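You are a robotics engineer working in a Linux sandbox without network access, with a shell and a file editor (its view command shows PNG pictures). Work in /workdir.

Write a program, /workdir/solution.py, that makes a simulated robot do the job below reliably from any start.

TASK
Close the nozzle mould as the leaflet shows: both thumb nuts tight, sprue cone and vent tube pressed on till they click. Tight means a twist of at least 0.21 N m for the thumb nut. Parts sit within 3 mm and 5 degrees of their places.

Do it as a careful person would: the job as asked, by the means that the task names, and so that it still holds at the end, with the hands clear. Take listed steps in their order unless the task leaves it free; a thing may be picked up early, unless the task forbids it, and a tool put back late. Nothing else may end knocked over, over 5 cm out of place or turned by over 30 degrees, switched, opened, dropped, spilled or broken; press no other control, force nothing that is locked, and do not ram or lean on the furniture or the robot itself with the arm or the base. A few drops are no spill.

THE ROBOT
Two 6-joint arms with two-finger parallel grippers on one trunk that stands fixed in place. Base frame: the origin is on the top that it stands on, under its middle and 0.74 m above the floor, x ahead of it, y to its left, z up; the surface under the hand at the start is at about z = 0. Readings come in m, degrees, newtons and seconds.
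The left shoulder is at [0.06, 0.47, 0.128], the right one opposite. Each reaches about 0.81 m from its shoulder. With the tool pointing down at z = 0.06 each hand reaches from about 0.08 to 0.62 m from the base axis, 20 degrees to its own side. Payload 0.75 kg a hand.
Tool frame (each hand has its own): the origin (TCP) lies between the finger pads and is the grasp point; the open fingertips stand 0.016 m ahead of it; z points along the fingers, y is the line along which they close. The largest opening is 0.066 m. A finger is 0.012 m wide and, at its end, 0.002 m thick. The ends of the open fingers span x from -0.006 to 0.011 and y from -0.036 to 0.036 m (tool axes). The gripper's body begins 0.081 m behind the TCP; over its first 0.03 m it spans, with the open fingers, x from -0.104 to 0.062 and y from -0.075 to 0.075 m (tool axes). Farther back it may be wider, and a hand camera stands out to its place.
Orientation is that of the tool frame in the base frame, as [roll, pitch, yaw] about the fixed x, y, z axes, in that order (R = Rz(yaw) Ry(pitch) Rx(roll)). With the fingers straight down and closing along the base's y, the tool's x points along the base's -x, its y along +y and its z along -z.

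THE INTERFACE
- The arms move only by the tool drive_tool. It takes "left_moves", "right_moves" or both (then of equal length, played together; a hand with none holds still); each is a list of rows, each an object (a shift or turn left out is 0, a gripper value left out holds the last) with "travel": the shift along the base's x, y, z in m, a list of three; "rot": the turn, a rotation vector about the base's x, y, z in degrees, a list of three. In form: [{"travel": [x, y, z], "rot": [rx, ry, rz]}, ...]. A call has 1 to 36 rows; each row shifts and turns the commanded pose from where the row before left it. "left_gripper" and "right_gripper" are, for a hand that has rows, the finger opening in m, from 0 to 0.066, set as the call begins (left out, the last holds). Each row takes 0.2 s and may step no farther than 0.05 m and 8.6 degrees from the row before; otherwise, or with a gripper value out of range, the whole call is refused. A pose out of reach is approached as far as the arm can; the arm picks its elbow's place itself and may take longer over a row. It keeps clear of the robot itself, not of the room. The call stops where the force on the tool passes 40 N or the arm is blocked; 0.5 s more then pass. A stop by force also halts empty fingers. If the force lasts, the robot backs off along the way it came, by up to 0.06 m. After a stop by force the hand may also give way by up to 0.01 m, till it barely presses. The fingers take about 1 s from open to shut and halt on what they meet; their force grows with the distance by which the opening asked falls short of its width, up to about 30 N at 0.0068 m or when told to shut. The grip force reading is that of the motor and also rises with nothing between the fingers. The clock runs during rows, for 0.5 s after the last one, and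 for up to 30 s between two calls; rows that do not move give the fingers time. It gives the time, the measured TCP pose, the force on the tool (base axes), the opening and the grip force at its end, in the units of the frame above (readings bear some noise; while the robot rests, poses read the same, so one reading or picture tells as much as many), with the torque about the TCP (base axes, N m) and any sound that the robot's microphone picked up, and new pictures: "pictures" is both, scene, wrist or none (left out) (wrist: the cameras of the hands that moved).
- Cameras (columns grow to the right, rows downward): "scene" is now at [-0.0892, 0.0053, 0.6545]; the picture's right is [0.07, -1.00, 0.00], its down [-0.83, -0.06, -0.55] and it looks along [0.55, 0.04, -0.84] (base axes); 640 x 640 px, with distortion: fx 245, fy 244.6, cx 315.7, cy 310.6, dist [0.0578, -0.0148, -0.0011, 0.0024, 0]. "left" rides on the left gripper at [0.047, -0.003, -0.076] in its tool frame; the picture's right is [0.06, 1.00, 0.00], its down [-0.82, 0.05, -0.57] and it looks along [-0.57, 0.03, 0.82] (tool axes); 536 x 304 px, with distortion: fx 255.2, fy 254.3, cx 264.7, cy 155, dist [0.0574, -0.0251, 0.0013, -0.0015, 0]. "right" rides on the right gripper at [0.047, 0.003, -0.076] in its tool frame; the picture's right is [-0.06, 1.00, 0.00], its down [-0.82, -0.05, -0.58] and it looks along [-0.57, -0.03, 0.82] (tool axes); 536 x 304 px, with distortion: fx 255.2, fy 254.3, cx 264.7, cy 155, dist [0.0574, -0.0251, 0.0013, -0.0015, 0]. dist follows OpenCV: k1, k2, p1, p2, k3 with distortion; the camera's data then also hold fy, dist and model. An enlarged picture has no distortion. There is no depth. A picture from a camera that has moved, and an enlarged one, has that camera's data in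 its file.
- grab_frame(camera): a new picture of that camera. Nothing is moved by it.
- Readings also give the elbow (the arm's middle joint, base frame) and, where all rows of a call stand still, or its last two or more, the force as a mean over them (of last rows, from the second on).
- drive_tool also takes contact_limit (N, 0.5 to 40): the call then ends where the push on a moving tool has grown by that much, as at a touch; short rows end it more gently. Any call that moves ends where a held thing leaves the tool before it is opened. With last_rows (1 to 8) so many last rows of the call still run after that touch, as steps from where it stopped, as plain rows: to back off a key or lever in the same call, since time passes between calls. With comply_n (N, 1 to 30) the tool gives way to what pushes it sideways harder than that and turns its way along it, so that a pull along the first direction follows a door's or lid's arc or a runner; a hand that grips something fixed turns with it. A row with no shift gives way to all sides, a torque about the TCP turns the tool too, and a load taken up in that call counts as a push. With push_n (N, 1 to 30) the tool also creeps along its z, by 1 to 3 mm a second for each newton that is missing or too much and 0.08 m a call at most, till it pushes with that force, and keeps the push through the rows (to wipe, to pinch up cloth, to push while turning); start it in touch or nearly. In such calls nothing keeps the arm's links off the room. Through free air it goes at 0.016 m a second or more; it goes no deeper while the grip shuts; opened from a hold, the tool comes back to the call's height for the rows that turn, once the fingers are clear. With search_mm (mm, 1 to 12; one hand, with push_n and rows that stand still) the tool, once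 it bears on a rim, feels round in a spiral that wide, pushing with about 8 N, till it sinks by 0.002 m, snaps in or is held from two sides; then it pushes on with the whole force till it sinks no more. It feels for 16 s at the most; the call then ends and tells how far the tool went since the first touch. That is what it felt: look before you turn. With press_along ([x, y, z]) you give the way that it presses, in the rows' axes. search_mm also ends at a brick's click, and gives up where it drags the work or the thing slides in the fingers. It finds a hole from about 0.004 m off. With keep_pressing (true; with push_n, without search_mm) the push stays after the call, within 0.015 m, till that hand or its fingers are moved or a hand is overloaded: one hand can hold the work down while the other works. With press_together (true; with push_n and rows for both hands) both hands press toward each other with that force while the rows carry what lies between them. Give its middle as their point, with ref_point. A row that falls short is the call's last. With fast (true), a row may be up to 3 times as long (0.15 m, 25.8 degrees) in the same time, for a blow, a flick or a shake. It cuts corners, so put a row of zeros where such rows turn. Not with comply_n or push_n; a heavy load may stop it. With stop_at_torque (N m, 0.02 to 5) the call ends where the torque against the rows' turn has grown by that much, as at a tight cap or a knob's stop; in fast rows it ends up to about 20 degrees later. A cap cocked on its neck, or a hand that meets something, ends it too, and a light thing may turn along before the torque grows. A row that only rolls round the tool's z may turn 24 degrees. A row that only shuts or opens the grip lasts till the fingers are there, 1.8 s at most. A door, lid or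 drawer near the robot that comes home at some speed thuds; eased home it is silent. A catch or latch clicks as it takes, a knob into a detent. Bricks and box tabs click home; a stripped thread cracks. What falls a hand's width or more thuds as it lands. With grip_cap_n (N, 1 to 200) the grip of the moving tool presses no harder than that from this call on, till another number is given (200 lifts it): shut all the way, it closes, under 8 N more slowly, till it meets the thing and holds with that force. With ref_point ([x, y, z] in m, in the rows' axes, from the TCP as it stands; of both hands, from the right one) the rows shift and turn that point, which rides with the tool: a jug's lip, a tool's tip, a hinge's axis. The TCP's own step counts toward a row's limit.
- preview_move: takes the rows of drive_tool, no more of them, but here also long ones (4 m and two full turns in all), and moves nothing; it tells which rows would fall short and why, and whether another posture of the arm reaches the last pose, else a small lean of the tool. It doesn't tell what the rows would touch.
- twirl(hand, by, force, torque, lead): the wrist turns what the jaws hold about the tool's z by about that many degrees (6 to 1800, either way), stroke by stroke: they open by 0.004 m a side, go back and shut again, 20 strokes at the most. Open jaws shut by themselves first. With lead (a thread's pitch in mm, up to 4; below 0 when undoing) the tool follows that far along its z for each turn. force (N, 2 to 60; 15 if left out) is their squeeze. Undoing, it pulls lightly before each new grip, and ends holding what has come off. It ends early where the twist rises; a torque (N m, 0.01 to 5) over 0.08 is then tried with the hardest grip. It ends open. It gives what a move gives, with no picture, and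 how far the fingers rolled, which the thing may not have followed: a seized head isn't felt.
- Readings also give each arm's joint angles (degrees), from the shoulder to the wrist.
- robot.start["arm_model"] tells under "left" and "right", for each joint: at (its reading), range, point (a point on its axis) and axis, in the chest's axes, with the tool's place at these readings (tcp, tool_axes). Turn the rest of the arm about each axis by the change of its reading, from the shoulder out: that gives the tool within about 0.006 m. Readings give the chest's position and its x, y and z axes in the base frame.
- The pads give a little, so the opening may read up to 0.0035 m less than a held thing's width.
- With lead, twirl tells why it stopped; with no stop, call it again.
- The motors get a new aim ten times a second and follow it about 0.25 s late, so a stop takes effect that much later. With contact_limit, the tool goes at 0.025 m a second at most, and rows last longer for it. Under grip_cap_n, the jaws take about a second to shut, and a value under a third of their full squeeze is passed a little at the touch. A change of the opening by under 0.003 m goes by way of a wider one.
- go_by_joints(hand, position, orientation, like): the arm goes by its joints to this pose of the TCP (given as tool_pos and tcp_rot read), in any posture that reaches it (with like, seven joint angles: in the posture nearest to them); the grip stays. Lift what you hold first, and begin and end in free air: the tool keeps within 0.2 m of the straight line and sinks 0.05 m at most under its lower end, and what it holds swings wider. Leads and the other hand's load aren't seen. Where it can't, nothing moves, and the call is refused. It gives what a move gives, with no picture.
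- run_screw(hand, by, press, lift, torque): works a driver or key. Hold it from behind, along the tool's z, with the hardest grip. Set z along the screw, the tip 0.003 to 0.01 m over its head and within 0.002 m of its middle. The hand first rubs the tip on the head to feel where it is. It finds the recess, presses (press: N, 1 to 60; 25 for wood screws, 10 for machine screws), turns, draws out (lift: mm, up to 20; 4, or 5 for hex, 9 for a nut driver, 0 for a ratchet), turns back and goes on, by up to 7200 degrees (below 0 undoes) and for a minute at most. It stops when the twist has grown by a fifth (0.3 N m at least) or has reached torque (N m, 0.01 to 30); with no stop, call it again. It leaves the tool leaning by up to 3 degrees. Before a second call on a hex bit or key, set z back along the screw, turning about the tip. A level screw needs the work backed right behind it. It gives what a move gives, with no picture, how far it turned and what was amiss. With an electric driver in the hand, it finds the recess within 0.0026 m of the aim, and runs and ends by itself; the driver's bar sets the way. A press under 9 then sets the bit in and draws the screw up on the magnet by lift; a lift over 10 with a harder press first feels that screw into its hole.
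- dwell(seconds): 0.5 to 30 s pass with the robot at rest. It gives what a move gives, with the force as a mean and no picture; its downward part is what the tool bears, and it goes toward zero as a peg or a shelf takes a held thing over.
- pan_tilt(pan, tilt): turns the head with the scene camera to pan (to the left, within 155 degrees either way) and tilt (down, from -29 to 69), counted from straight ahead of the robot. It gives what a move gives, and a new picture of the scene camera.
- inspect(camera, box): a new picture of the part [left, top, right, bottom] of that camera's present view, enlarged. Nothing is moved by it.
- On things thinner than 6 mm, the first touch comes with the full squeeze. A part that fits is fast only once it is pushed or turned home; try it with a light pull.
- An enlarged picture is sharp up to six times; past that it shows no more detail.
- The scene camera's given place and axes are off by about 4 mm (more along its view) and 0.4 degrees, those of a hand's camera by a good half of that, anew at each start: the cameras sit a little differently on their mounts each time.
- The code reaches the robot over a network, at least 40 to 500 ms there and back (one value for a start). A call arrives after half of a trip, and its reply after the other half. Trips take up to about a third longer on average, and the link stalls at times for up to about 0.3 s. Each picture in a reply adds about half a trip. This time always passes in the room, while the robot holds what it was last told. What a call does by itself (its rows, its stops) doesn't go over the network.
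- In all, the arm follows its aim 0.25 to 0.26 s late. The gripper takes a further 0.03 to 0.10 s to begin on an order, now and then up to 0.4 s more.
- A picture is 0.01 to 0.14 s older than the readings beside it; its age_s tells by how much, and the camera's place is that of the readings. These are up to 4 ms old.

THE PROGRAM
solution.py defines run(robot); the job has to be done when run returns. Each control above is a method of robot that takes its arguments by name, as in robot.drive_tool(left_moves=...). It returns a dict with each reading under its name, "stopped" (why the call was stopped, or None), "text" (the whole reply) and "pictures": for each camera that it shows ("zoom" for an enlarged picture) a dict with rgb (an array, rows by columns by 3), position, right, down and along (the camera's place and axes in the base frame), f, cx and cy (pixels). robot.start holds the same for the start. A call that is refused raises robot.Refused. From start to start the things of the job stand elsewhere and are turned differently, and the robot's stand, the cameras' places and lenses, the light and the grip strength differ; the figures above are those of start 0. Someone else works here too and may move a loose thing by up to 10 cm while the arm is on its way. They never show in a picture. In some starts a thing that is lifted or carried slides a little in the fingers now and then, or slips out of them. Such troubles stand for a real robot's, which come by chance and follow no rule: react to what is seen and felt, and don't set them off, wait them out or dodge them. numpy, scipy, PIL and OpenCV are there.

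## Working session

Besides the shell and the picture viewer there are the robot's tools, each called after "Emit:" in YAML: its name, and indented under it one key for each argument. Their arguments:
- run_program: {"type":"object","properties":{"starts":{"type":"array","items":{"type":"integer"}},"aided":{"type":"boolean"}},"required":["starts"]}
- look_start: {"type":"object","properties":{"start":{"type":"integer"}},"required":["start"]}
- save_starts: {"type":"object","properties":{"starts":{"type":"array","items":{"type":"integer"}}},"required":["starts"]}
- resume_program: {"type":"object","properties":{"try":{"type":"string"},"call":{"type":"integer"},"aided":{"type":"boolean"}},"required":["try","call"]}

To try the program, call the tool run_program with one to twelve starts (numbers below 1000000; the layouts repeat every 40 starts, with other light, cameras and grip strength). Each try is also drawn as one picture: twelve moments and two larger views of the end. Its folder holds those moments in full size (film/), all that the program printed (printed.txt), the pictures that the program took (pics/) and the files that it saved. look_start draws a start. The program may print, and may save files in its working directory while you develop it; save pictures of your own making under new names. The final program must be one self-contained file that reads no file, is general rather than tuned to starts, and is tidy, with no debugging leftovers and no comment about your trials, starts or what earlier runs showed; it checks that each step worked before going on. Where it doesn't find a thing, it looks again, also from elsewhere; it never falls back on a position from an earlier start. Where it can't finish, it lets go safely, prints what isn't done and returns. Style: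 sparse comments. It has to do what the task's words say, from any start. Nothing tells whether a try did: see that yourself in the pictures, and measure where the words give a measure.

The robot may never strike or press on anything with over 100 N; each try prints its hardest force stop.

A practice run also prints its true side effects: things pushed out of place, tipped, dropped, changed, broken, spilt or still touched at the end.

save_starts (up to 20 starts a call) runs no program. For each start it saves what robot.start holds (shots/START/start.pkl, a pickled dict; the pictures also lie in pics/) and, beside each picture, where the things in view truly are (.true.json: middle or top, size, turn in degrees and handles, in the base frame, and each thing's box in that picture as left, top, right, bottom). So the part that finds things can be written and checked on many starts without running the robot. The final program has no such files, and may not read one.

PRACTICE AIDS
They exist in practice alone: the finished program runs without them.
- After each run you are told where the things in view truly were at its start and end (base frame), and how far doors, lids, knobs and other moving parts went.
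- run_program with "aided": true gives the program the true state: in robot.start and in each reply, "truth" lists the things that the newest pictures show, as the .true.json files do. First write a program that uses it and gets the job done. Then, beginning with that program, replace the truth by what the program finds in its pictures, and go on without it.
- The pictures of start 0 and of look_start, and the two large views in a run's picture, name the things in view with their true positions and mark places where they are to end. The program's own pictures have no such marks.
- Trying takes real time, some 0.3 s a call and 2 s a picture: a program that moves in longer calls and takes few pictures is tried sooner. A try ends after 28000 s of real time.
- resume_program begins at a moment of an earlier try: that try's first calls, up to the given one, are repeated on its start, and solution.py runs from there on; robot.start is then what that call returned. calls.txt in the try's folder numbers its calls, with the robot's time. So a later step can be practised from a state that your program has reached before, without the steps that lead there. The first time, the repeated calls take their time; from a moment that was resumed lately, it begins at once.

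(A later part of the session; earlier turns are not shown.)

```bash
cd /workdir && cat src/a_head.py src/b_kin.py src/g_arm.py
```

```text
"""Closes the nozzle mould: core, halves, clips, lid, thumb nuts, sprue cone, vent tube."""
from functools import cached_property
from itertools import product

import cv2
import numpy as np
from scipy.spatial import ConvexHull

MM = 1e-3
DEG = np.pi / 180
X, Y, Z = np.eye(3)


# ---------------------------------------------------------------- poses

def rot(v):
    return cv2.Rodrigues(np.asarray(v, float))[0]


def rotvec(R):
    v = np.array([R[2, 1] - R[1, 2], R[0, 2] - R[2, 0], R[1, 0] - R[0, 1]]) / 2
    s, c = np.linalg.norm(v), (np.trace(R[:3, :3]) - 1) / 2
    if c < -0.99:
        return cv2.Rodrigues(np.ascontiguousarray(R[:3, :3]))[0].ravel()
    return v if s < 1e-9 else v / s * np.arctan2(s, c)


def euler(degrees):
    roll, pitch, yaw = np.array(degrees) * DEG
    return rot(Z * yaw) @ rot(Y * pitch) @ rot(X * roll)


def pose(p=(0, 0, 0), R=None):
    T = np.eye(4)
    T[:3, 3] = p
    if R is not None:
        T[:3, :3] = R
    return T


def upright(x, y, z=0.0, yaw=0.0):
    return pose((x, y, z), rot(Z * yaw))


def inv(T):
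    return pose(-T[:3, :3].T @ T[:3, 3], T[:3, :3].T)


def apply(T, p):
    return np.asarray(p, float) @ T[:3, :3].T + T[:3, 3]


def nudged(T, d):
    return pose(T[:3, 3] + d[:3], rot(d[3:]) @ T[:3, :3])


def shifted(T, v):
    return pose(T[:3, 3] + v, T[:3, :3])


def gap(A, B):
    """The shift and turn that lead from pose B to pose A."""
    return np.concatenate([A[:3, 3] - B[:3, 3], rotvec(A[:3, :3] @ B[:3, :3].T)])


def yaw_of(T):
    return np.arctan2(T[1, 0] - T[0, 1], T[0, 0] + T[1, 1])


def tilt_of(T):
    return np.arccos(np.clip(T[2, 2], -1, 1))


def wrap(a, period=2 * np.pi):
    return (a + period / 2) % period - period / 2


def norm(v):
    return np.linalg.norm(v, axis=-1)


def unit(v):
    v = np.asarray(v, float)
    return v / np.maximum(norm(v), 1e-12)[..., None]


def pointing_down(heading):
    """Tool axes with the fingers down and the hand camera looking along the heading."""
    return rot(Z * heading) @ np.diag([-1.0, 1.0, -1.0])


# ---------------------------------------------------------------- kinematics

class Linkage:
    """Waist, shoulder, elbow and a spherical wrist; all angles are zero with the arm straight up."""

    def __init__(self, model, chest):
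        use = [0, 1, 3, 4, 5, 6]
        point = np.array(model["point"])[use] + chest
        axis = np.array(model["axis"])[use]
        tcp = np.array(model["tcp"]) + chest
        R = np.array(model["tool_axes"]).T
        self.shoulder = point[1]
        self.upper, self.fore, self.hand = norm(point[2] - point[1]), norm(point[4] - point[2]), norm(tcp - point[4])
        self.limits = np.tile([-np.pi, np.pi], (6, 1))
        q = self.solve(pose(tcp, R), margin=0)
        self.sign = np.sign((self.frames(q)[1] * axis).sum(1))
        self.zero = q - self.sign * np.array(model["at"])[use] * DEG
        self.limits = np.sort(self.zero[:, None] + self.sign[:, None] * np.array(model["range"])[use] * DEG)

    def frames(self, q):
        """Points on the joint axes, the axes, and the tool's pose."""
        R0 = rot(Z * q[0])
        R1 = R0 @ rot(Y * q[1])
        R2 = R1 @ rot(Y * q[2])
        R3 = R2 @ rot(Z * q[3])
        R4 = R3 @ rot(Y * q[4])
        elbow = self.shoulder + R1[:, 2] * self.upper
        wrist = elbow + R2[:, 2] * self.fore
        points = np.array([self.shoulder, self.shoulder, elbow, wrist, wrist, wrist])
        axes = np.array([Z, R0[:, 1], R0[:, 1], R2[:, 2], R3[:, 1], R4[:, 2]])
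        return points, axes, pose(wrist + R4[:, 2] * self.hand, R4 @ rot(Z * q[5]))

    def tool(self, q):
        return self.frames(q)[2]

    def jacobian(self, q):
        points, axes, T = self.frames(q)
        return np.vstack([np.cross(axes, T[:3, 3] - points).T, axes.T])

    def solve(self, T, margin=3 * DEG):
        """Elbow-up joint angles for a tool pose, or None."""
        w = T[:3, 3] - T[:3, 2] * self.hand - self.shoulder
        c = (w @ w - self.upper ** 2 - self.fore ** 2) / (2 * self.upper * self.fore)
        if abs(c) > 1:
            return None
        waist, elbow = np.arctan2(w[1], w[0]), np.arccos(c)
        shoulder = (np.arctan2(np.hypot(w[0], w[1]), w[2])
                    - np.arctan2(self.fore * np.sin(elbow), self.upper + self.fore * c))
        M = (rot(Z * waist) @ rot(Y * (shoulder + elbow))).T @ T[:3, :3]
        q = np.array([waist, shoulder, elbow, np.arctan2(M[1, 2], M[0, 2]),
                      np.arccos(np.clip(M[2, 2], -1, 1)), np.arctan2(M[2, 1], -M[2, 0])])
        if np.any(q < self.limits[:, 0] + margin) or np.any(q > self.limits[:, 1] - margin):
            return None
        return q


# ---------------------------------------------------------------- an arm

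class Trouble(Exception):
    pass


class NoWay(Trouble):
    pass


class Lost(Trouble):
    pass


SAG = np.array([0, 2.0, 1.5, 4, 8, 0]) * DEG  # of a joint, for each metre of lever
DRAG = np.array([0.15, 0.5, 0.25, 0.05, 0.12, 0.15]) * DEG
WANDER = spread(1.2, 0.35)
PLAY = spread(0.3, 0.1)
OPEN = 0.066


class Arm:
    """Drives one arm to true poses, learning from its pictures how these differ from the readings."""

    def __init__(self, robot, side):
        self.robot, self.side = robot, side
        self.link = Linkage(robot.start["arm_model"][side], np.array(robot.start["chest position"]))
        # joint offsets, flex of four joints, shift of the foot, and a remainder that holds only nearby
        self.error = np.zeros(19)
        self.cov = np.diag(np.r_[np.array([1.2, 1.2, 1.5, 2, 2, 3, 1, 1, 3, 3]) * DEG, [3 * MM] * 3, np.zeros(6)] ** 2)
        self.cov[13:, 13:] = WANDER
        self.q = self.order = self.load = self.hold = None
        self.bias, self.heard = np.zeros(6), ""
        self.tuned, self.adrift = False, True
        self.take(robot.start)
        self.aim = self.T
        picture = robot.start["pictures"][side]
        view = View(picture, inv(self.link.tool(self.q)) @ camera_pose(picture))
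        fingers = self.fingers(np.eye(4), self.width)
        Fit([(view, tip) for tip in fingers[::2]], {view: spread(1.5, 0.15)}, fingers, reach=16)
        self.mount = view.T
        self.foot = Body(FOOT, pose(self.link.shoulder * [1, 1, 0]))
        out = np.sign(self.link.shoulder[1])
        self.home = pose(self.link.shoulder + [0.23, out * 0.13, 0.12], pointing_down(0))

    def take(self, reply):
        self.reply = reply
        self.heard += str(reply.get("heard", ""))
        self.picture = reply.get("pictures", {}).get(self.side)
        self.width = reply[self.side + "_gripper_width"]
        q = self.link.solve(pose(reply[self.side + "_tool_pos"], euler(reply[self.side + "_tcp_rot"])), -1)
        joints = self.link.zero + self.link.sign * np.array(reply[self.side + "_joint angles"])[[0, 1, 3, 4, 5, 6]] * DEG
        if q is None or np.abs(q - joints).max() > DEG:
            q = joints
        if self.q is not None:
            keep = np.r_[np.ones(13), np.full(6, np.exp(-norm(q - self.q) / (60 * DEG)))]
            self.error *= keep
            self.cov *= np.outer(keep, keep)
            self.cov[13:, 13:] += (1 - keep[-1] ** 2) * WANDER + PLAY
        self.q = q

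    def offsets(self, q):
        return self.error[:6] + np.r_[0, self.error[6:10], 0] * self.link.jacobian(q)[2]

    def true(self, q):
        return nudged(shifted(self.link.tool(q + self.offsets(q)), self.error[10:13]), self.error[13:])

    @property
    def T(self):
        return self.true(self.q)

    def joints(self, T, margin=4 * DEG):
        """The readings at which the tool truly has this pose, or None."""
        q = self.link.solve(shifted(nudged(T, -self.error[13:]), -self.error[10:13]), -1)
        if q is None:
            return None
        q = q - self.offsets(q - self.offsets(q))
        low, high = self.link.limits.T
        return q if np.all((q > low + margin) & (q < high - margin)) and q[2] > 8 * DEG + 1.5 * margin else None

    def doubt(self, point):
        """How the pose of a point on the hand depends on the errors, and its covariance."""
        J = self.link.jacobian(self.q)
        J = np.c_[J, (J * J[2])[:, 1:5], np.eye(6)[:, :3], np.eye(6)]
        J[:3] += np.cross(J[3:].T, point - self.T[:3, 3]).T
        return J, J @ self.cov @ J.T

    def learn(self, expected, seen, cov):
        J, S = self.doubt(expected[:3, 3])
        gain = self.cov @ J.T @ np.linalg.inv(S)
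        self.error += gain @ gap(seen, expected)
        self.cov -= gain @ (S - cov) @ gain.T * 0.97
        self.cov = (self.cov + self.cov.T) / 2

    @staticmethod
    def fingers(T, width):
        return [Body(shape, T @ pose(Y * side * width / 2)) for side in FINGERS for shape in FINGERS[side]]

    def frame(self, q):
        points, axes, _ = self.link.frames(q + self.error[:6])
        along = unit(points[2:4] - points[1:3])
        return [Body(LIMB, pose(p, np.c_[np.cross(axes[1], z), axes[1], z])) for p, z in zip(points[1:3], along)] + [
            Body(PALM, self.true(q))]

    def bodies(self, q=None):
        frame = self.frame(self.q if q is None else q)
        T = frame[-1].T
        return frame + self.fingers(T, self.width) + ([self.load.at(T @ self.hold)] if self.load else [])

    def off_foot(self, q, width):
        """How far the hand stays outside the space that the robot keeps free round the arm's foot."""
        T = self.link.tool(q)
        return clearance(self.fingers(T, width) + [Body(PALM, T)], [self.foot], 0.06) - 0.012

    def view(self):
        if self.picture is None:
            self.picture = self.robot.grab_frame(camera=self.side)["pictures"][self.side]
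        return View(self.picture, self.T @ self.mount, self.fingers(self.T, self.width - 0.6 * MM))

    def sync(self):
        """Makes the commanded pose known again; needs free air."""
        place, turn = (self.reply[self.side + key] for key in ("_tool_pos", "_tcp_rot"))
        order = pose(place + Z * 0.006, euler(turn))
        try:
            self.take(self.robot.go_by_joints(hand=self.side, position=order[:3, 3].tolist(), orientation=list(turn),
                                              like=list(self.reply[self.side + "_joint angles"])))
            self.order, self.adrift, self.bias = order, False, np.zeros(6)
        except self.robot.Refused:
            self.order = order if self.order is None else self.order

    def send(self, orders, picture=False, **options):
        rows = []
        for order in orders:
            step = gap(order, self.order)
            n = int(max(norm(step[:3]) / 0.048, norm(step[3:]) / (8.4 * DEG))) + 1
            rows += [{"travel": (step[:3] / n).round(7).tolist(), "rot": (step[3:] / n / DEG).round(5).tolist()}] * n
            self.order = order
        for first in range(0, len(rows), 36):
            if picture and first + 36 >= len(rows):
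                options["pictures"] = "wrist"
            self.take(self.robot.drive_tool(**{self.side + "_moves": rows[first:first + 36]}, **options))
            if not self.arrived():
                return False
        return True

    def arrived(self):
        if self.reply["stopped"] or "out of reach" in self.reply["text"]:
            self.order, self.aim, self.adrift = self.link.tool(self.q), self.T, True
            return False
        return True

    def drive(self, path, free=True, picture=False):
        """Follows true poses; in free air a stop is trouble, and the arm's lag is learnt."""
        orders, last, way = [], self.q, np.zeros(6)
        for T in path:
            q = self.joints(T, 2 * DEG)
            if q is None:
                raise NoWay(f"a pose is out of the {self.side} arm's reach")
            way = np.clip(way + (q - last) / (0.4 * DEG), -1, 1)
            orders.append(self.link.tool(q + SAG * self.link.jacobian(q)[2] + DRAG * way + self.bias))
            last = q
        self.aim = path[-1]
        done = self.send(orders + orders[-1:] * 2, picture)
        if free and not done:
            raise Trouble(f"the {self.side} arm was stopped on its way: {self.reply['stopped'] or 'out of reach'}")
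        if free:
            self.bias += np.clip(0.35 * (last - self.q), -DEG, DEG)
        return done

    def line(self, goal, start=None, step=0.015):
        start = self.aim if start is None else start
        d = gap(goal, start)
        n = int(max(norm(d[:3]) / step, norm(d[3:]) / (6 * DEG))) + 1
        return [nudged(start, d * (i + 1) / n) for i in range(n)]

    def move(self, goal, step=0.015, **options):
        return self.drive(self.line(goal, step=step), **options)

    @property
    def holding(self):
        return self.load is not None and self.width > 0.004

    def grip(self, width, picture=False):
        if abs(width - self.width) < 0.002 and not picture:
            return
        rows = 4 + int(abs(width - self.width) / 0.015)
        self.send([self.order] * rows, picture, **{self.side + "_gripper": float(np.clip(width, 0, OPEN))})

    def roll(self, angle, width=None, picture=False):
        """Sets the opening, then turns the last joint alone."""
        n = int(abs(angle) / (22 * DEG)) + 1
        axis = self.order[:3, 2]
        rows = [{"rot": (axis * angle / n / DEG).round(5).tolist()}] * n
        options = {"pictures": "wrist"} if picture else {}
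        if width is not None:
            options[self.side + "_gripper"] = float(width)
            rows = [{"travel": [0, 0, 0]}] * 5 + rows
        self.take(self.robot.drive_tool(**{self.side + "_moves": rows + [{"travel": [0, 0, 0]}]}, **options))
        self.order, self.aim = (T @ upright(0, 0, 0, angle) for T in (self.order, self.aim))
        return self.arrived()

    @property
    def twist(self):
        return -np.dot(self.reply[self.side + "_torque"], self.link.tool(self.q)[:3, 2])

    def raised(self, T, height=0.0):
        """The pose at this height or above, drawn in or set upright as far as the reach demands."""
        T = shifted(T, Z * max(height - T[2, 3], 0))
        inward, down = unit((self.link.shoulder - T[:3, 3]) * [1, 1, 0]), rotvec(swing(T[:3, 2], -Z))
        for share in np.linspace(0, 1, 60):
            for V in (shifted(T, inward * 0.24 * share), nudged(T, np.r_[0, 0, 0, down * share])):
                if self.joints(V, 6 * DEG) is not None:
                    return V
        raise NoWay(f"a pose is out of the {self.side} arm's reach")

    def route(self, goal, others):
        best = -1.0, None
        for height in max(self.aim[2, 3], goal[2, 3]) + np.arange(0, 0.16, 0.025):
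            try:
                a, b = self.raised(self.aim, height), self.raised(goal, height)
            except NoWay:
                continue
            qa, qb = self.joints(a), self.joints(b)
            n = int(max(np.abs(qa - qb)[:3].max() / (4 * DEG), np.abs(qa - qb)[[0, 5]].sum() / (8 * DEG))) + 1
            for tuck in (0, 0.06, 0.12):
                path = []
                for share in np.linspace(0, 1, n + 1):
                    T = self.true(qa + (qb - qa) * share)
                    inward = unit((self.link.shoulder - T[:3, 3]) * [1, 1, 0])
                    path.append(shifted(T, inward * tuck * np.sin(share * np.pi)))
                angles = [self.joints(T) for T in path]
                if any(q is None for q in angles):
                    continue
                room = min(min(clearance(self.bodies(q), others), self.off_foot(q, self.width)) for q in angles)
                if room > best[0] + 0.002:
                    best = room, self.line(a, step=0.03) + path + [b] + self.line(goal, b, step=0.025)
                if room > 0.022:
                    return best[1]
        if best[0] < 0.006:
            raise NoWay(f"the {self.side} arm has no free way")
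        return best[1]

    def travel(self, goal, others, picture=False):
        self.drive(self.route(goal, others), picture=picture)
```

```bash
cd /workdir && cat src/h_bench.py src/i_handle.py
```

```text
# ---------------------------------------------------------------- what is where

class Bench:
    def __init__(self, robot):
        self.robot = robot
        self.left, self.right = self.arms = Arm(robot, "left"), Arm(robot, "right")
        self.things = [Part(kind) for kind in "leaflet plate lid half half core clip clip tube nut nut cone".split()]
        self.leaflet, self.plate, self.lid = self.things[:3]
        self.scene = robot.start["pictures"]["scene"]

    def standing(self, but=None):
        return [p for p in self.things if p.T is not None and p not in (but, self.left.load, self.right.load)]

    def obstacles(self, arm, but=None):
        other = self.right if arm is self.left else self.left
        return self.standing(but) + MAST + other.bodies() + [other.foot]

    def travel(self, arm, goal, picture=False):
        for other in self.arms:
            if other is not arm:
                self.park(other)
        arm.travel(goal, self.obstacles(arm), picture)

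    def park(self, arm):
        if arm.aim is not arm.home:
            arm.travel(arm.home, self.obstacles(arm))

    def scene_view(self, picture):
        hands = [b for arm in self.arms for b in arm.frame(arm.q) + arm.fingers(arm.T, arm.width) + [arm.foot]]
        return View(picture, screens=MAST + hands)

    def close_up(self, body):
        camera = self.scene
        v = apply(inv(camera_pose(camera)), body.middle)
        lens = np.array([[camera["f"], 0, camera["cx"]], [0, camera["fy"], camera["cy"]], [0, 0, 1]])
        uv = cv2.projectPoints(v[None], np.zeros(3), np.zeros(3), lens, np.array(camera["dist"], float))[0].ravel()
        size = np.array(camera["rgb"].shape[1::-1])
        half = np.clip(camera["f"] * (body.shape.radius + 0.03) / v[2], size.min() / 12, size.min() / 2)
        uv = np.clip(uv, half, size - half)
        reply = self.robot.inspect(camera="scene", box=np.r_[uv - half, uv + half].tolist())
        return self.scene_view(reply["pictures"]["zoom"])

    def overviews(self):
        for arm in self.arms:
            self.park(arm)
        for pan, tilt in ((6, 56), (35, 52), (-30, 52), (4, 66)):
            self.scene = self.robot.pan_tilt(pan=pan, tilt=tilt)["pictures"]["scene"]
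            yield self.scene_view(self.scene)

    def survey(self):
        """Finds the things that stand on the table."""
        for view in self.overviews():
            for part in self.things:
                for T in sightings(view, part, self.standing())[:3] if part.T is None else ():
                    near = view if part is self.leaflet else self.close_up(part.at(T))
                    share, T = settle(near, part, T, self.standing())
                    note('found', part.kind, share, T[:2, 3], yaw_of(T) / DEG)
                    if share > 0.62:
                        part.T = T
                        break
            if len(self.standing()) == len(self.things):
                return

    def review(self):
        """Looks for the loose parts that are no longer where they were."""
        for part in self.things[2:]:
            if part.T is not None and not part.seat:
                view = self.close_up(part)
                fit = Fit([(view, part)], {view: spread(4, 0.2)}, self.standing(), 32, 0.1)
                count, share = fit.support(part, creases=True)
                note('review', part.kind, count, share)
                if share < 0.6 and sum(len(t.uv) for t in fit.traces) > 25:
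                    part.T = None
        for part in self.things[2:]:
            if part.T is None:
                self.find(part, thorough=False)

    def find(self, part, thorough=True, hints=()):
        """Finds a part however it lies."""
        best = 0.55, None
        for found in self.search(part, thorough, hints):
            best = max(best, found, key=lambda s: s[0])
            if best[0] > 0.72:
                break
        part.T = best[1]
        return part.T is not None

    def search(self, part, thorough, hints):
        """Poses of a part with their merits: as the head sees them, then as the hands' cameras do."""
        view = next(self.overviews())
        if hints:
            yield self.confirm(part, self.close_up(self.plate), [part.at(T) for T in hints])
        rough = [] if part.colour else sightings(view, part, self.standing())[:2]
        seeds = [apply(T, part.shape.middle) for T in rough]
        seeds += [s for s, _ in patches(view, part, self.standing())[2][:3] if all(norm(s - r) > 0.015 for r in seeds)]
        for seed in seeds:
            yield self.identify(part, self.close_up(part.at(pose(seed - part.shape.middle))), [seed])
        if not thorough:
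            return
        if not part.colour:
            grid = np.mgrid[-0.105:0.11:0.03, -0.06:0.1:0.03, 0.02:0.03].reshape(3, -1).T
            yield self.identify(part, self.close_up(self.plate), apply(self.plate.T, grid))
        places = [(self.plate.middle, turn) for turn in (-100, 0, 100)]
        places += [(np.array([x, y, 0.0]), 0) for y in (0.45, 0.15, -0.15, -0.45) for x in (0.12, 0.32, 0.52)
                   if x > 0.2 or abs(y) < 0.2]
        for point, turn in places:
            if view := self.peer(self.nearest(point), point, turn, 0.2):
                for seed, _ in patches(view, part, self.standing())[2][:2]:
                    yield self.identify(part, view, [seed])

    def identify(self, part, view, seeds):
        found = guesses(view, part, seeds, self.standing(), False)
        if found[0][0] < 0.78:
            found += guesses(view, part, [found[0][1].middle], self.standing(), True)
            found.sort(key=lambda s: -s[0])
        shot(view, [found[0][1]], self.standing(), 'guess', part.kind, [(m, tilt_of(b.T) / DEG) for m, b in found[:5]])
        return self.confirm(part, view, [body for _, body in found[:10]]) if found[0][0] > 0.45 else (0, None)

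    def confirm(self, part, view, bodies):
        """Decides between poses of a part with a second picture, taken by a hand."""
        point, others = bodies[0].middle, self.standing()
        arm = self.nearest(point)
        views = {view: spread(4, 0.3)}
        for turn in (-50, 50):
            second = self.peer(arm, point, turn, max(0.12, 2 * part.shape.radius))
            if second:
                views[second] = arm.doubt(second.T[:3, 3])[1]
        before, tries = {v: v.T for v in views}, []
        for body in bodies:
            second = list(views)[-1]
            uv = second.project(body.middle) + best_shift(second, [body], others, 20)[0]
            shift = second.on_level(uv, body.middle[2]) - body.middle
            body.T, view.T = shifted(body.T, shift), shifted(view.T, shift)
            fit = Fit([(v, body) for v in views], {**views, body: spread(6, 8)}, others, 20, 0.1)
            tries.append((merit(fit, body), body, {v: v.T for v in views}))
            for v in views:
                v.T = before[v]
        best, body, poses = max(tries, key=lambda s: s[0])
        for k, v in enumerate(views): v.T = poses[v]; shot(v, [body], others, f'confirm{k}', best)
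        angle, _, rest = part.nearest_rest(body.T)
        note('CONFIRM', part.kind, sorted([(m, tilt_of(b.T) / DEG) for m, b, _ in tries])[::-1][:4], body.middle / MM, 'off rest', angle / DEG, body.hull[:, 2].min() / MM, truth(part.kind, body.middle))
        propped = clearance([part.at(rest)], others) < 0.002 and (
            angle * part.shape.radius > 0.003 or body.hull[:, 2].min() > 0.005)
        return best, body.T if propped or angle > 10 * DEG else rest

    def nearest(self, point):
        arm = self.left if point[1] > 0 else self.right
        if not arm.tuned:
            self.tune(arm)
        return arm

    def viewpoint(self, arm, point, turn, distance):
        out = (point - arm.link.shoulder) * [1, 1, 0]
        lean = np.clip(np.arctan2(norm(out) - 0.42, 0.33), 0, 40 * DEG) - np.clip((0.22 - norm(out)) / 0.3, 0, 0.4)
        R = rot(np.cross(unit(out), Z) * lean) @ pointing_down(np.arctan2(out[1], out[0]) + turn * DEG)
        return arm.raised(pose(point - R[:, 2] * distance + R[:, 0] * 0.04, R), max(0.15, distance - 0.03))

    def peer(self, arm, point, turn, distance):
        """A hand's picture of a point, if the hand gets there."""
        try:
            arm.grip(OPEN)
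            self.travel(arm, self.viewpoint(arm, point, turn, distance), picture=True)
        except NoWay:
            return None
        self.look(arm)
        return arm.view()

    def look(self, arm, part=None):
        """Corrects the hand's pose, its load and the things near it from its picture."""
        view = arm.view()
        if arm.load:
            self.check_load(arm, view)
        expected, others = view.T, self.standing()
        doubt = arm.doubt(expected[:3, 3])[1]
        blur = view.f * (np.sqrt(np.diag(doubt)[:3].max()) / 0.2 + np.sqrt(np.diag(doubt)[3:].max()))
        marks = [p for p in others if p is not self.leaflet and norm(p.middle - expected[:3, 3]) < 0.45
                 and (blur > 10 or len(Trace(view, p, others).uv) > 10)]
        before = {p: p.T for p in marks}
        if blur > 6 and marks:
            aim_view(view, marks, others, min(2.5 * blur, 60), (0,) if blur < 15 else range(-9, 10, 3))
        aimed = view.T
        while marks:
            free = {p: on_table(0.3, 0.3) if p.seat else on_table(2.5, 2) if p.flat else spread(2, 1.5)
                    for p in marks if p is not self.plate}
            fit = Fit([(view, p) for p in marks], {view: doubt, **free}, others, 16 if blur > 3 or part else 8, 0.12)
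            support = {p: fit.support(p) for p in marks}
            good = [p for p in marks if support[p][0] >= 6 and support[p][1] > 0.45]
            if good == marks:
                arm.learn(expected, view.T, fit.cov(view) + spread(0.15, 0.06))
                break
            view.T, marks = aimed, good
            for p, T in before.items():
                p.T = T
        for p in marks:
            p.T, step = before[p], gap(p.T, before[p])
            p.T = nudged(p.T, step * [1, 1, 0, 0, 0, 1] if p.seat or p.flat else step)
        shot(view, list(before), others, 'look', f'blur {blur:.1f}', gap(view.T, expected) / U, {p.kind: fit.support(p) for p in marks}, [p.kind for p in before if p not in marks])
        return marks

    def check_load(self, arm, view):
        part, tool = arm.load, arm.T
        if not arm.holding:
            raise Lost(f"the {part.kind} slipped out")

        def fitted(x, z, pitch, loose):
            held = part.at(tool @ pose(PINCH + [x * MM, 0, z * MM], rot(Y * pitch * DEG)) @ pose(-PINCH) @ arm.hold)
            lever = np.kron(np.eye(2), tool[:3, :3])
            lever[:3, 3:] = np.cross(tool[:3, :3].T, held.T[:3, 3] - apply(tool, PINCH)).T
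            doubt = lever @ spread([0.7 * loose, 0.4, 0.7 * loose], [0.5 * loose, 1.5 * loose, 0.7 * loose]) @ lever.T
            count, share = Fit([(view, held)], {held: doubt}, self.standing(), 11 * loose, 0.3).support()
            return count ** 0.5 * share * (1 if loose == 1 else 0.88), share, held

        tries = [fitted(0, 0, 0, 1)]
        for enough, slides in ((0.8, [(0, 0, 0)]),
                               (0.72, [(7, 0, 0), (-7, 0, 0), (0, 7, 0), (0, 0, 12), (0, 0, -12)]),
                               (0.6, [(x, 4, pitch) for x in (0, 12, -12) for pitch in range(-75, 76, 15)])):
            if max(t[1] for t in tries) < enough:
                tries += [fitted(*slide, 3) for slide in slides]
        _, share, held = max(tries, key=lambda s: s[0])
        shot(view, [held], self.standing(), 'hold', len(tries), share, gap(inv(tool) @ held.T, arm.hold) / U)
        if share < 0.5:
            raise Lost(f"the {part.kind} is not seen in the fingers")
        arm.hold = inv(tool) @ held.T
        view.riders.append(held.at(inv(view.T) @ held.T))

    def look_from_head(self, arm):
        """Corrects the hand's pose from how the head sees its load over the mould."""
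        held = arm.load.at(arm.T @ arm.hold)
        view, expected = self.close_up(self.plate), held.T
        mould = [self.plate] + [p for p in self.standing() if p.seat]
        others = self.standing() + [held]
        Fit([(view, p) for p in mould], {view: spread(3, 0.3)}, others)
        fit = Fit([(view, p) for p in mould + [held]], {view: spread(3, 0.3), held: arm.doubt(expected[:3, 3])[1]}, others)
        count, share = fit.support(held)
        shot(view, mould + [held], others, 'head', (count, share), fit.support(self.plate), gap(held.T, expected) / U)
        if count > 30 and share > 0.55 and fit.support(self.plate)[1] > 0.5:
            arm.learn(expected, held.T, fit.cov(held) + spread(0.2, 0.1))

    def examine(self, arm, part, doubt):
        """The pose of a part on the mould as the hand and the head see it together, or None."""
        hand, head = arm.view(), self.close_up(self.plate)
        body = part.at(part.T)
        others = self.standing(part) + [body]
        mould = [self.plate] + [p for p in self.standing(part) if p.seat]
        views = {hand: arm.doubt(hand.T[:3, 3])[1], head: spread(3, 0.3)}
        Fit([(v, p) for v in views for p in mould], views, others)
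        fit = Fit([(v, p) for v in views for p in mould + [body]], {**views, body: doubt}, others, 16, 0.25)
        count, share = fit.support(body)
        for v in views: shot(v, mould + [body], others, 'exam' + 'hH'[v is head], (count, share), gap(body.T, part.T) / U)
        return body.T if count > 15 and share > 0.55 else None

    def tune(self, arm):
        """Looks at the mould from several sides to learn the arm's errors."""
        seen = 0
        for turn in (0, 75, -75, 30, -30):
            self.travel(arm, self.viewpoint(arm, self.plate.T[:3, 3], turn, 0.22), picture=True)
            seen += self.plate in self.look(arm)
            if seen == 3:
                arm.tuned = True
                return
        raise Trouble(f"the {arm.side} hand's camera does not show the mould")


# ---------------------------------------------------------------- picking and setting down

PINCH = np.array([3.2, 0, 16.7]) * MM  # the middle between the fingertips, in tool axes
CARRY = 0.075


class Grasp:
    """The tool's pose in a part's axes, and the part's width there."""

    def __init__(self, T, width, spare=0.018):
        self.T, self.width = T, width
        self.pinch, self.opening = apply(T, PINCH), min(width + spare, OPEN)


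def from_above(pinch, width, *headings):
    return [Grasp(pose(np.array(pinch) * MM, pointing_down(h * DEG)) @ pose(-PINCH), width * MM) for h in headings]


def fan(centre, depth, width, axis):
    """Grasps from all round a closing line."""
    frames = [swing(Y, way * axis) @ rot(Y * lean * DEG) for way in (1, -1) for lean in range(0, 360, 6)]
    return [Grasp(pose((centre + R[:, 2] * depth) * MM, R) @ pose(-PINCH), width * MM) for R in frames]


FITTING = {"core": from_above((0, 0, 30), 22.5, 0), "half": from_above((0, 46, 36), 13.4, -90),
           "clip": from_above((1, 0, 28), 31.3, 0), "lid": from_above((0, 0, 2.5), 49.9, 0, 180),
           "nut": from_above((-2, 0, 4), 29.5, 0), "cone": from_above((0, 0, 27), 42.1, 0),
           "tube": from_above((0, 0, 22), 15.6, 0)}
MOVING = {"core": fan((0, 0, 32), 2, 22.5, Y) + fan((0, 0, 30), 4, 54.8, X),
          "half": (fan((0, 45, 36), 1, 13.4, X) + fan((0, 48.5, 42), 1, 13.4, X)
                   + fan((40, 14, 28), 0, 56, Z) + fan((-40, 14, 28), 0, 56, Z)),
          "clip": fan((0, 0, 29), 1, 31.3, Y) + fan((0, 7, 31), 1, 23, X) + fan((0, -7, 31), 1, 23, X),
          "lid": fan((0, 0, 5), 2, 49.9, Y),
          "nut": fan((0, 0, 10), 5, 29.5, Y) + fan((0, 0, 10), 0, 29.5, Y),
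          "cone": fan((0, 0, 33), 4, 42.1, Y) + fan((0, 0, 5), 3, 24.1, Y),
          "tube": fan((0, 0, 24), 2.5, 15.6, Y)}


def above_table(T):
    """Which tool poses point down and keep the hand off the table."""
    def lowest(points):
        return (T[..., 2, :3] @ np.transpose(points)).min(-1) + T[..., 2, 3]

    tips = [PINCH + [x, y, 0] for x in (-0.005, 0.005) for y in (-0.028, 0.028)]
    return (T[..., 2, 2] < -0.5) & (abs(T[..., 2, 1]) < 0.7) & (lowest(PALM.hull) > 0.01) & (lowest(tips) > 1.4 * MM)


def backed(T, distance):
    return T @ pose(-Z * distance)


class Handler(Bench):
    def ease(self, arm, T):
        """How far a tool pose is from the arm's limits: 1 is comfortable, below 0 out of reach."""
        low, high = arm.link.limits.T
        least = 25 * DEG
        for V in (T, shifted(T, Z * 0.03)):
            q = arm.joints(V, 8 * DEG)
            if q is None:
                return -1.0
            least = min(least, np.min(q - low), np.min(high - q), q[2] / 2, q[4] - 15 * DEG)
        return least / (25 * DEG)

    def room(self, arm, T, part, opening):
        q, fingers, others = arm.joints(T), arm.fingers(T, opening), self.standing(part)
        hand = arm.frame(q)[1:] + [Body(PALM, backed(T, 0.03))]
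        return min(clearance(fingers, others, 0.02), clearance(hand, others, 0.03) - 0.008,
                   clearance(hand + fingers, MAST, 0.05) - 0.018, arm.off_foot(q, opening))

    def choices(self, arm, part, grasps, T, least, easy=0.0):
        """For each grasp that can take the part at this pose, the best of the poses in which it looks the same."""
        twins = T @ part.twins
        for grasp in grasps:
            tools, options = twins @ grasp.T, []
            possible = np.flatnonzero(above_table(tools))
            hand = arm.fingers(grasp.T, grasp.opening) + [Body(PALM, grasp.T)]
            for k in possible if len(possible) and clearance(hand, [part.at(np.eye(4))], 0.01) > MM else ():
                ease = self.ease(arm, tools[k])
                room = self.room(arm, tools[k], part, grasp.opening) if ease > easy else -1
                if room > least:
                    worth = ease + room / 0.01 - 0.1 * abs(arm.joints(tools[k])[5]) - 10 * abs(tools[k][2, 1])
                    options.append((worth, k))
            if options:
                yield twins[max(options)[1]], grasp

    def free_spots(self, part, rest, arm, shun=None):
        spots = np.mgrid[0.07:0.5:0.015, -0.45:0.52:0.015, 0.01:0.02].reshape(3, -1).T
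        others = self.standing(part) + MAST + [arm.foot]
        room = (np.min([b.distance(spots) - 0.08 * (b is shun) for b in others], 0)
                - norm(apply(rest, part.shape.hull)[:, :2]).max())
        far = norm((spots - arm.link.shoulder)[:, :2])
        worth = (np.minimum(room, 0.045) - 0.2 * np.maximum(abs(far - 0.38) - 0.08, 0)
                 - 0.02 * norm(spots - part.middle))
        chosen = []
        for k in np.argsort(-worth):
            if room[k] > 0.015 and 0.24 < far[k] < 0.55 and (not chosen or norm(chosen - spots[k]).min() > 0.025):
                chosen.append(spots[k] * [1, 1, 0])
        return chosen

    def places(self, arm, part, T, grasp, rest, spots, least):
        """The poses in which a part, taken at pose T, can be laid down."""
        reach = 0.55 + 0.2 * np.sin(tilt_of(rest @ grasp.T))
        for spot in [s for s in spots if norm((s - arm.link.shoulder)[:2]) < reach][:45]:
            for turn in sorted(range(-165, 181, 15), key=abs):
                V = upright(*spot, yaw_of(T @ inv(rest)) + turn * DEG) @ rest
                if self.ease(arm, V @ grasp.T) > 0.55 and self.room(arm, V @ grasp.T, part, grasp.opening) > least:
                    yield V

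    def plan_relay(self, part, taker, fitting, shun=None, tight=False):
        """A move that stands the part up, or lays it where the next step can be taken."""
        def suiting(grasps, rests):
            return [g for g in grasps if any(above_table(r @ g.T) and abs((r @ g.T)[2, 1]) < 0.1 for r in rests)]

        lying = part.nearest_rest(part.T)[1]
        arms = sorted(self.arms, key=lambda arm: norm(arm.link.shoulder - part.middle) - 0.2 * (arm is taker))
        margins = [(-0.001, 0.008)] if tight else [(0.008, 0.018), (0.002, 0.018)]
        for (least, spare), (turns, rest) in product(margins, [r for r in part.rests if r[0] <= lying]):
            grasps = [Grasp(g.T, g.width, spare) for g in suiting(MOVING[part.kind], [rest])]
            wanted = suiting(grasps, [r for n, r in part.rests if n < turns]) if turns else fitting
            ranked = sorted(grasps, key=lambda g: round((rest @ g.T)[2, 2], 2) + (g.width != grasps[0].width))
            for grasp, arm in product(ranked if wanted else (), arms):
                follower = arm if turns else taker
                for T, _ in self.choices(arm, part, [grasp], part.T, least):
                    spots = self.free_spots(part, rest, follower, shun)
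                    for V in self.places(arm, part, T, grasp, rest, spots, least):
                        if any(self.choices(follower, part, wanted, V, max(least + 0.004, 0.006), 0.7)):
                            return part, arm, T, grasp, V
                    if shun or (lying and not turns):
                        for V in self.places(arm, part, T, grasp, rest, self.free_spots(part, rest, arm, shun), least):
                            return part, arm, T, grasp, V
        return None

    def plan_clearing(self, part):
        """A move that takes a loose neighbour away from the part."""
        near = {p: clearance([part], [p], 0.09) for p in self.standing(part) if p.kind in MOVING and not p.seat}
        for other in sorted((p for p in near if near[p] < 0.09), key=near.get):
            if plan := self.plan_relay(other, self.left, FITTING[other.kind], part):
                return plan
        return None

    def fetch(self, part, takers):
        """Brings the part into one of the takers' hands, by one of its grasps."""
        for _ in range(9):
            for arm, grasps in takers:
                options = list(self.choices(arm, part, grasps, part.T, 0.003))
                if options:
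                    part.T, grasp = min(options, key=lambda o: abs(arm.joints(o[0] @ o[1].T)[5]))
                    self.pick(arm, part, grasp)
                    return arm
            plan = (self.plan_relay(part, *takers[0]) or self.plan_clearing(part)
                    or self.plan_relay(part, *takers[0], tight=True))
            if not plan:
                raise Trouble(f"there is no way to take the {part.kind}")
            moved, arm, moved.T, grasp, place = plan
            note('relay', arm.side, moved.kind, place[:2, 3], 'leans', 180 - tilt_of(moved.T @ grasp.T) / DEG, 180 - tilt_of(place @ grasp.T) / DEG, 'tilts', tilt_of(moved.T) / DEG, tilt_of(place) / DEG, grasp.width / MM)
            self.pick(arm, moved, grasp)
            self.set_down(arm, place)
        raise Trouble(f"the {part.kind} did not come within reach")

    def pick(self, arm, part, grasp):
        if not arm.tuned:
            self.tune(arm)
        arm.grip(grasp.opening)
        over = np.max((grasp.pinch - part.shape.hull) @ grasp.T[:3, 2]) + 0.008
        self.travel(arm, arm.raised(backed(part.T @ grasp.T, over + 0.035), 0.07), picture=True)
        for back in (over, 0, 0, 0, None):
            if part not in self.look(arm, part):
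                raise Lost(f"the {part.kind} is not where it was")
            miss = apply(inv(arm.T) @ part.T, grasp.pinch) - PINCH
            note('pick', part.kind, miss / MM)
            if back is None or (norm(miss[:2]) < 1.3 * MM and abs(miss[2]) < 1.8 * MM):
                break
            arm.move(arm.raised(backed(part.T @ grasp.T, back)), picture=True)
        hold, ideal = inv(arm.T) @ part.T, inv(grasp.T)
        arm.grip(0)
        note('gripped', arm.width / MM, grasp.width / MM, arm.reply[arm.side + '_finger_force'])
        if not -0.005 < arm.width - grasp.width < 0.003:
            raise Lost(f"the fingers did not get the {part.kind}")
        R = rot(Y * gap(hold, ideal)[4]) @ ideal[:3, :3]
        arm.load, arm.hold = part, pose(apply(hold, grasp.pinch) * [1, 0, 1], R) @ pose(-grasp.pinch)
        self.lift(arm, Z * CARRY)
        self.look(arm)

    def lift(self, arm, way):
        """Takes the hand away, slowly at first."""
        start = arm.aim = arm.T
        near = arm.raised(shifted(start, unit(way) * 0.028))
        far = arm.raised(shifted(start, way), CARRY)
        arm.drive(arm.line(near, step=0.008) + arm.line(far, near, 0.02), picture=True)
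        if arm.adrift:
            arm.sync()

    def carry(self, arm, T):
        self.travel(arm, arm.raised(T @ inv(arm.hold)), picture=True)
        return self.look(arm)

    def lowered(self, arm, T):
        """The tool's pose with its load at T, leaning less if the hand would meet the table."""
        for _ in range(30):
            tool = T @ inv(arm.hold)
            if Body(PALM, tool).hull[:, 2].min() > 0.008:
                break
            T = arm.load.landed(nudged(T, np.r_[0, 0, 0, unit(np.cross(Z, tool[:3, 2])) * DEG]))
        return tool

    def set_down(self, arm, T):
        part = arm.load
        self.carry(arm, shifted(T, Z * CARRY))
        arm.move(shifted(self.lowered(arm, T), Z * 0.012), picture=True)
        self.look(arm)
        self.let_down(arm, T)
        if part not in self.look(arm, part):
            raise Lost(f"the {part.kind} does not lie where it was put")

    def let_down(self, arm, T):
        arm.move(shifted(self.lowered(arm, T), -Z * 0.002), step=0.004, free=False)
        arm.load.T, arm.load = arm.load.nearest_rest(arm.T @ arm.hold)[2], None
        self.let_go(arm)

    def let_go(self, arm, distance=0.07):
        arm.grip(arm.width + 0.013)
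        self.lift(arm, -arm.T[:3, 2] * distance)

    def free_hands(self):
        """Puts aside what a hand still holds, and takes the hands clear."""
        for arm in self.arms:
            if arm.holding:
                self.lift(arm, Z * max(0.03, 0.16 - arm.T[2, 3]))
                part, T = arm.load, arm.T @ arm.hold
                up = max((part.nearest_rest(T)[2] @ part.twins)[:, 2, :3], key=T[2, :3].dot)
                rest = part.landed(pose(R=swing(up, Z)) @ pose(-part.shape.middle))
                grasp = Grasp(inv(arm.hold), arm.width)
                place = next(self.places(arm, part, T, grasp, rest, self.free_spots(part, rest, arm), 0.002), None)
                if place is None:
                    raise Trouble(f"there is no room to put the {part.kind} down")
                self.travel(arm, arm.raised(shifted(place, Z * CARRY) @ inv(arm.hold)))
                self.let_down(arm, place)
            elif arm.aim is not arm.home:
                arm.load = None
                self.let_go(arm, 0.07 if arm.T[2, 3] < 0.14 else 0.03)
```

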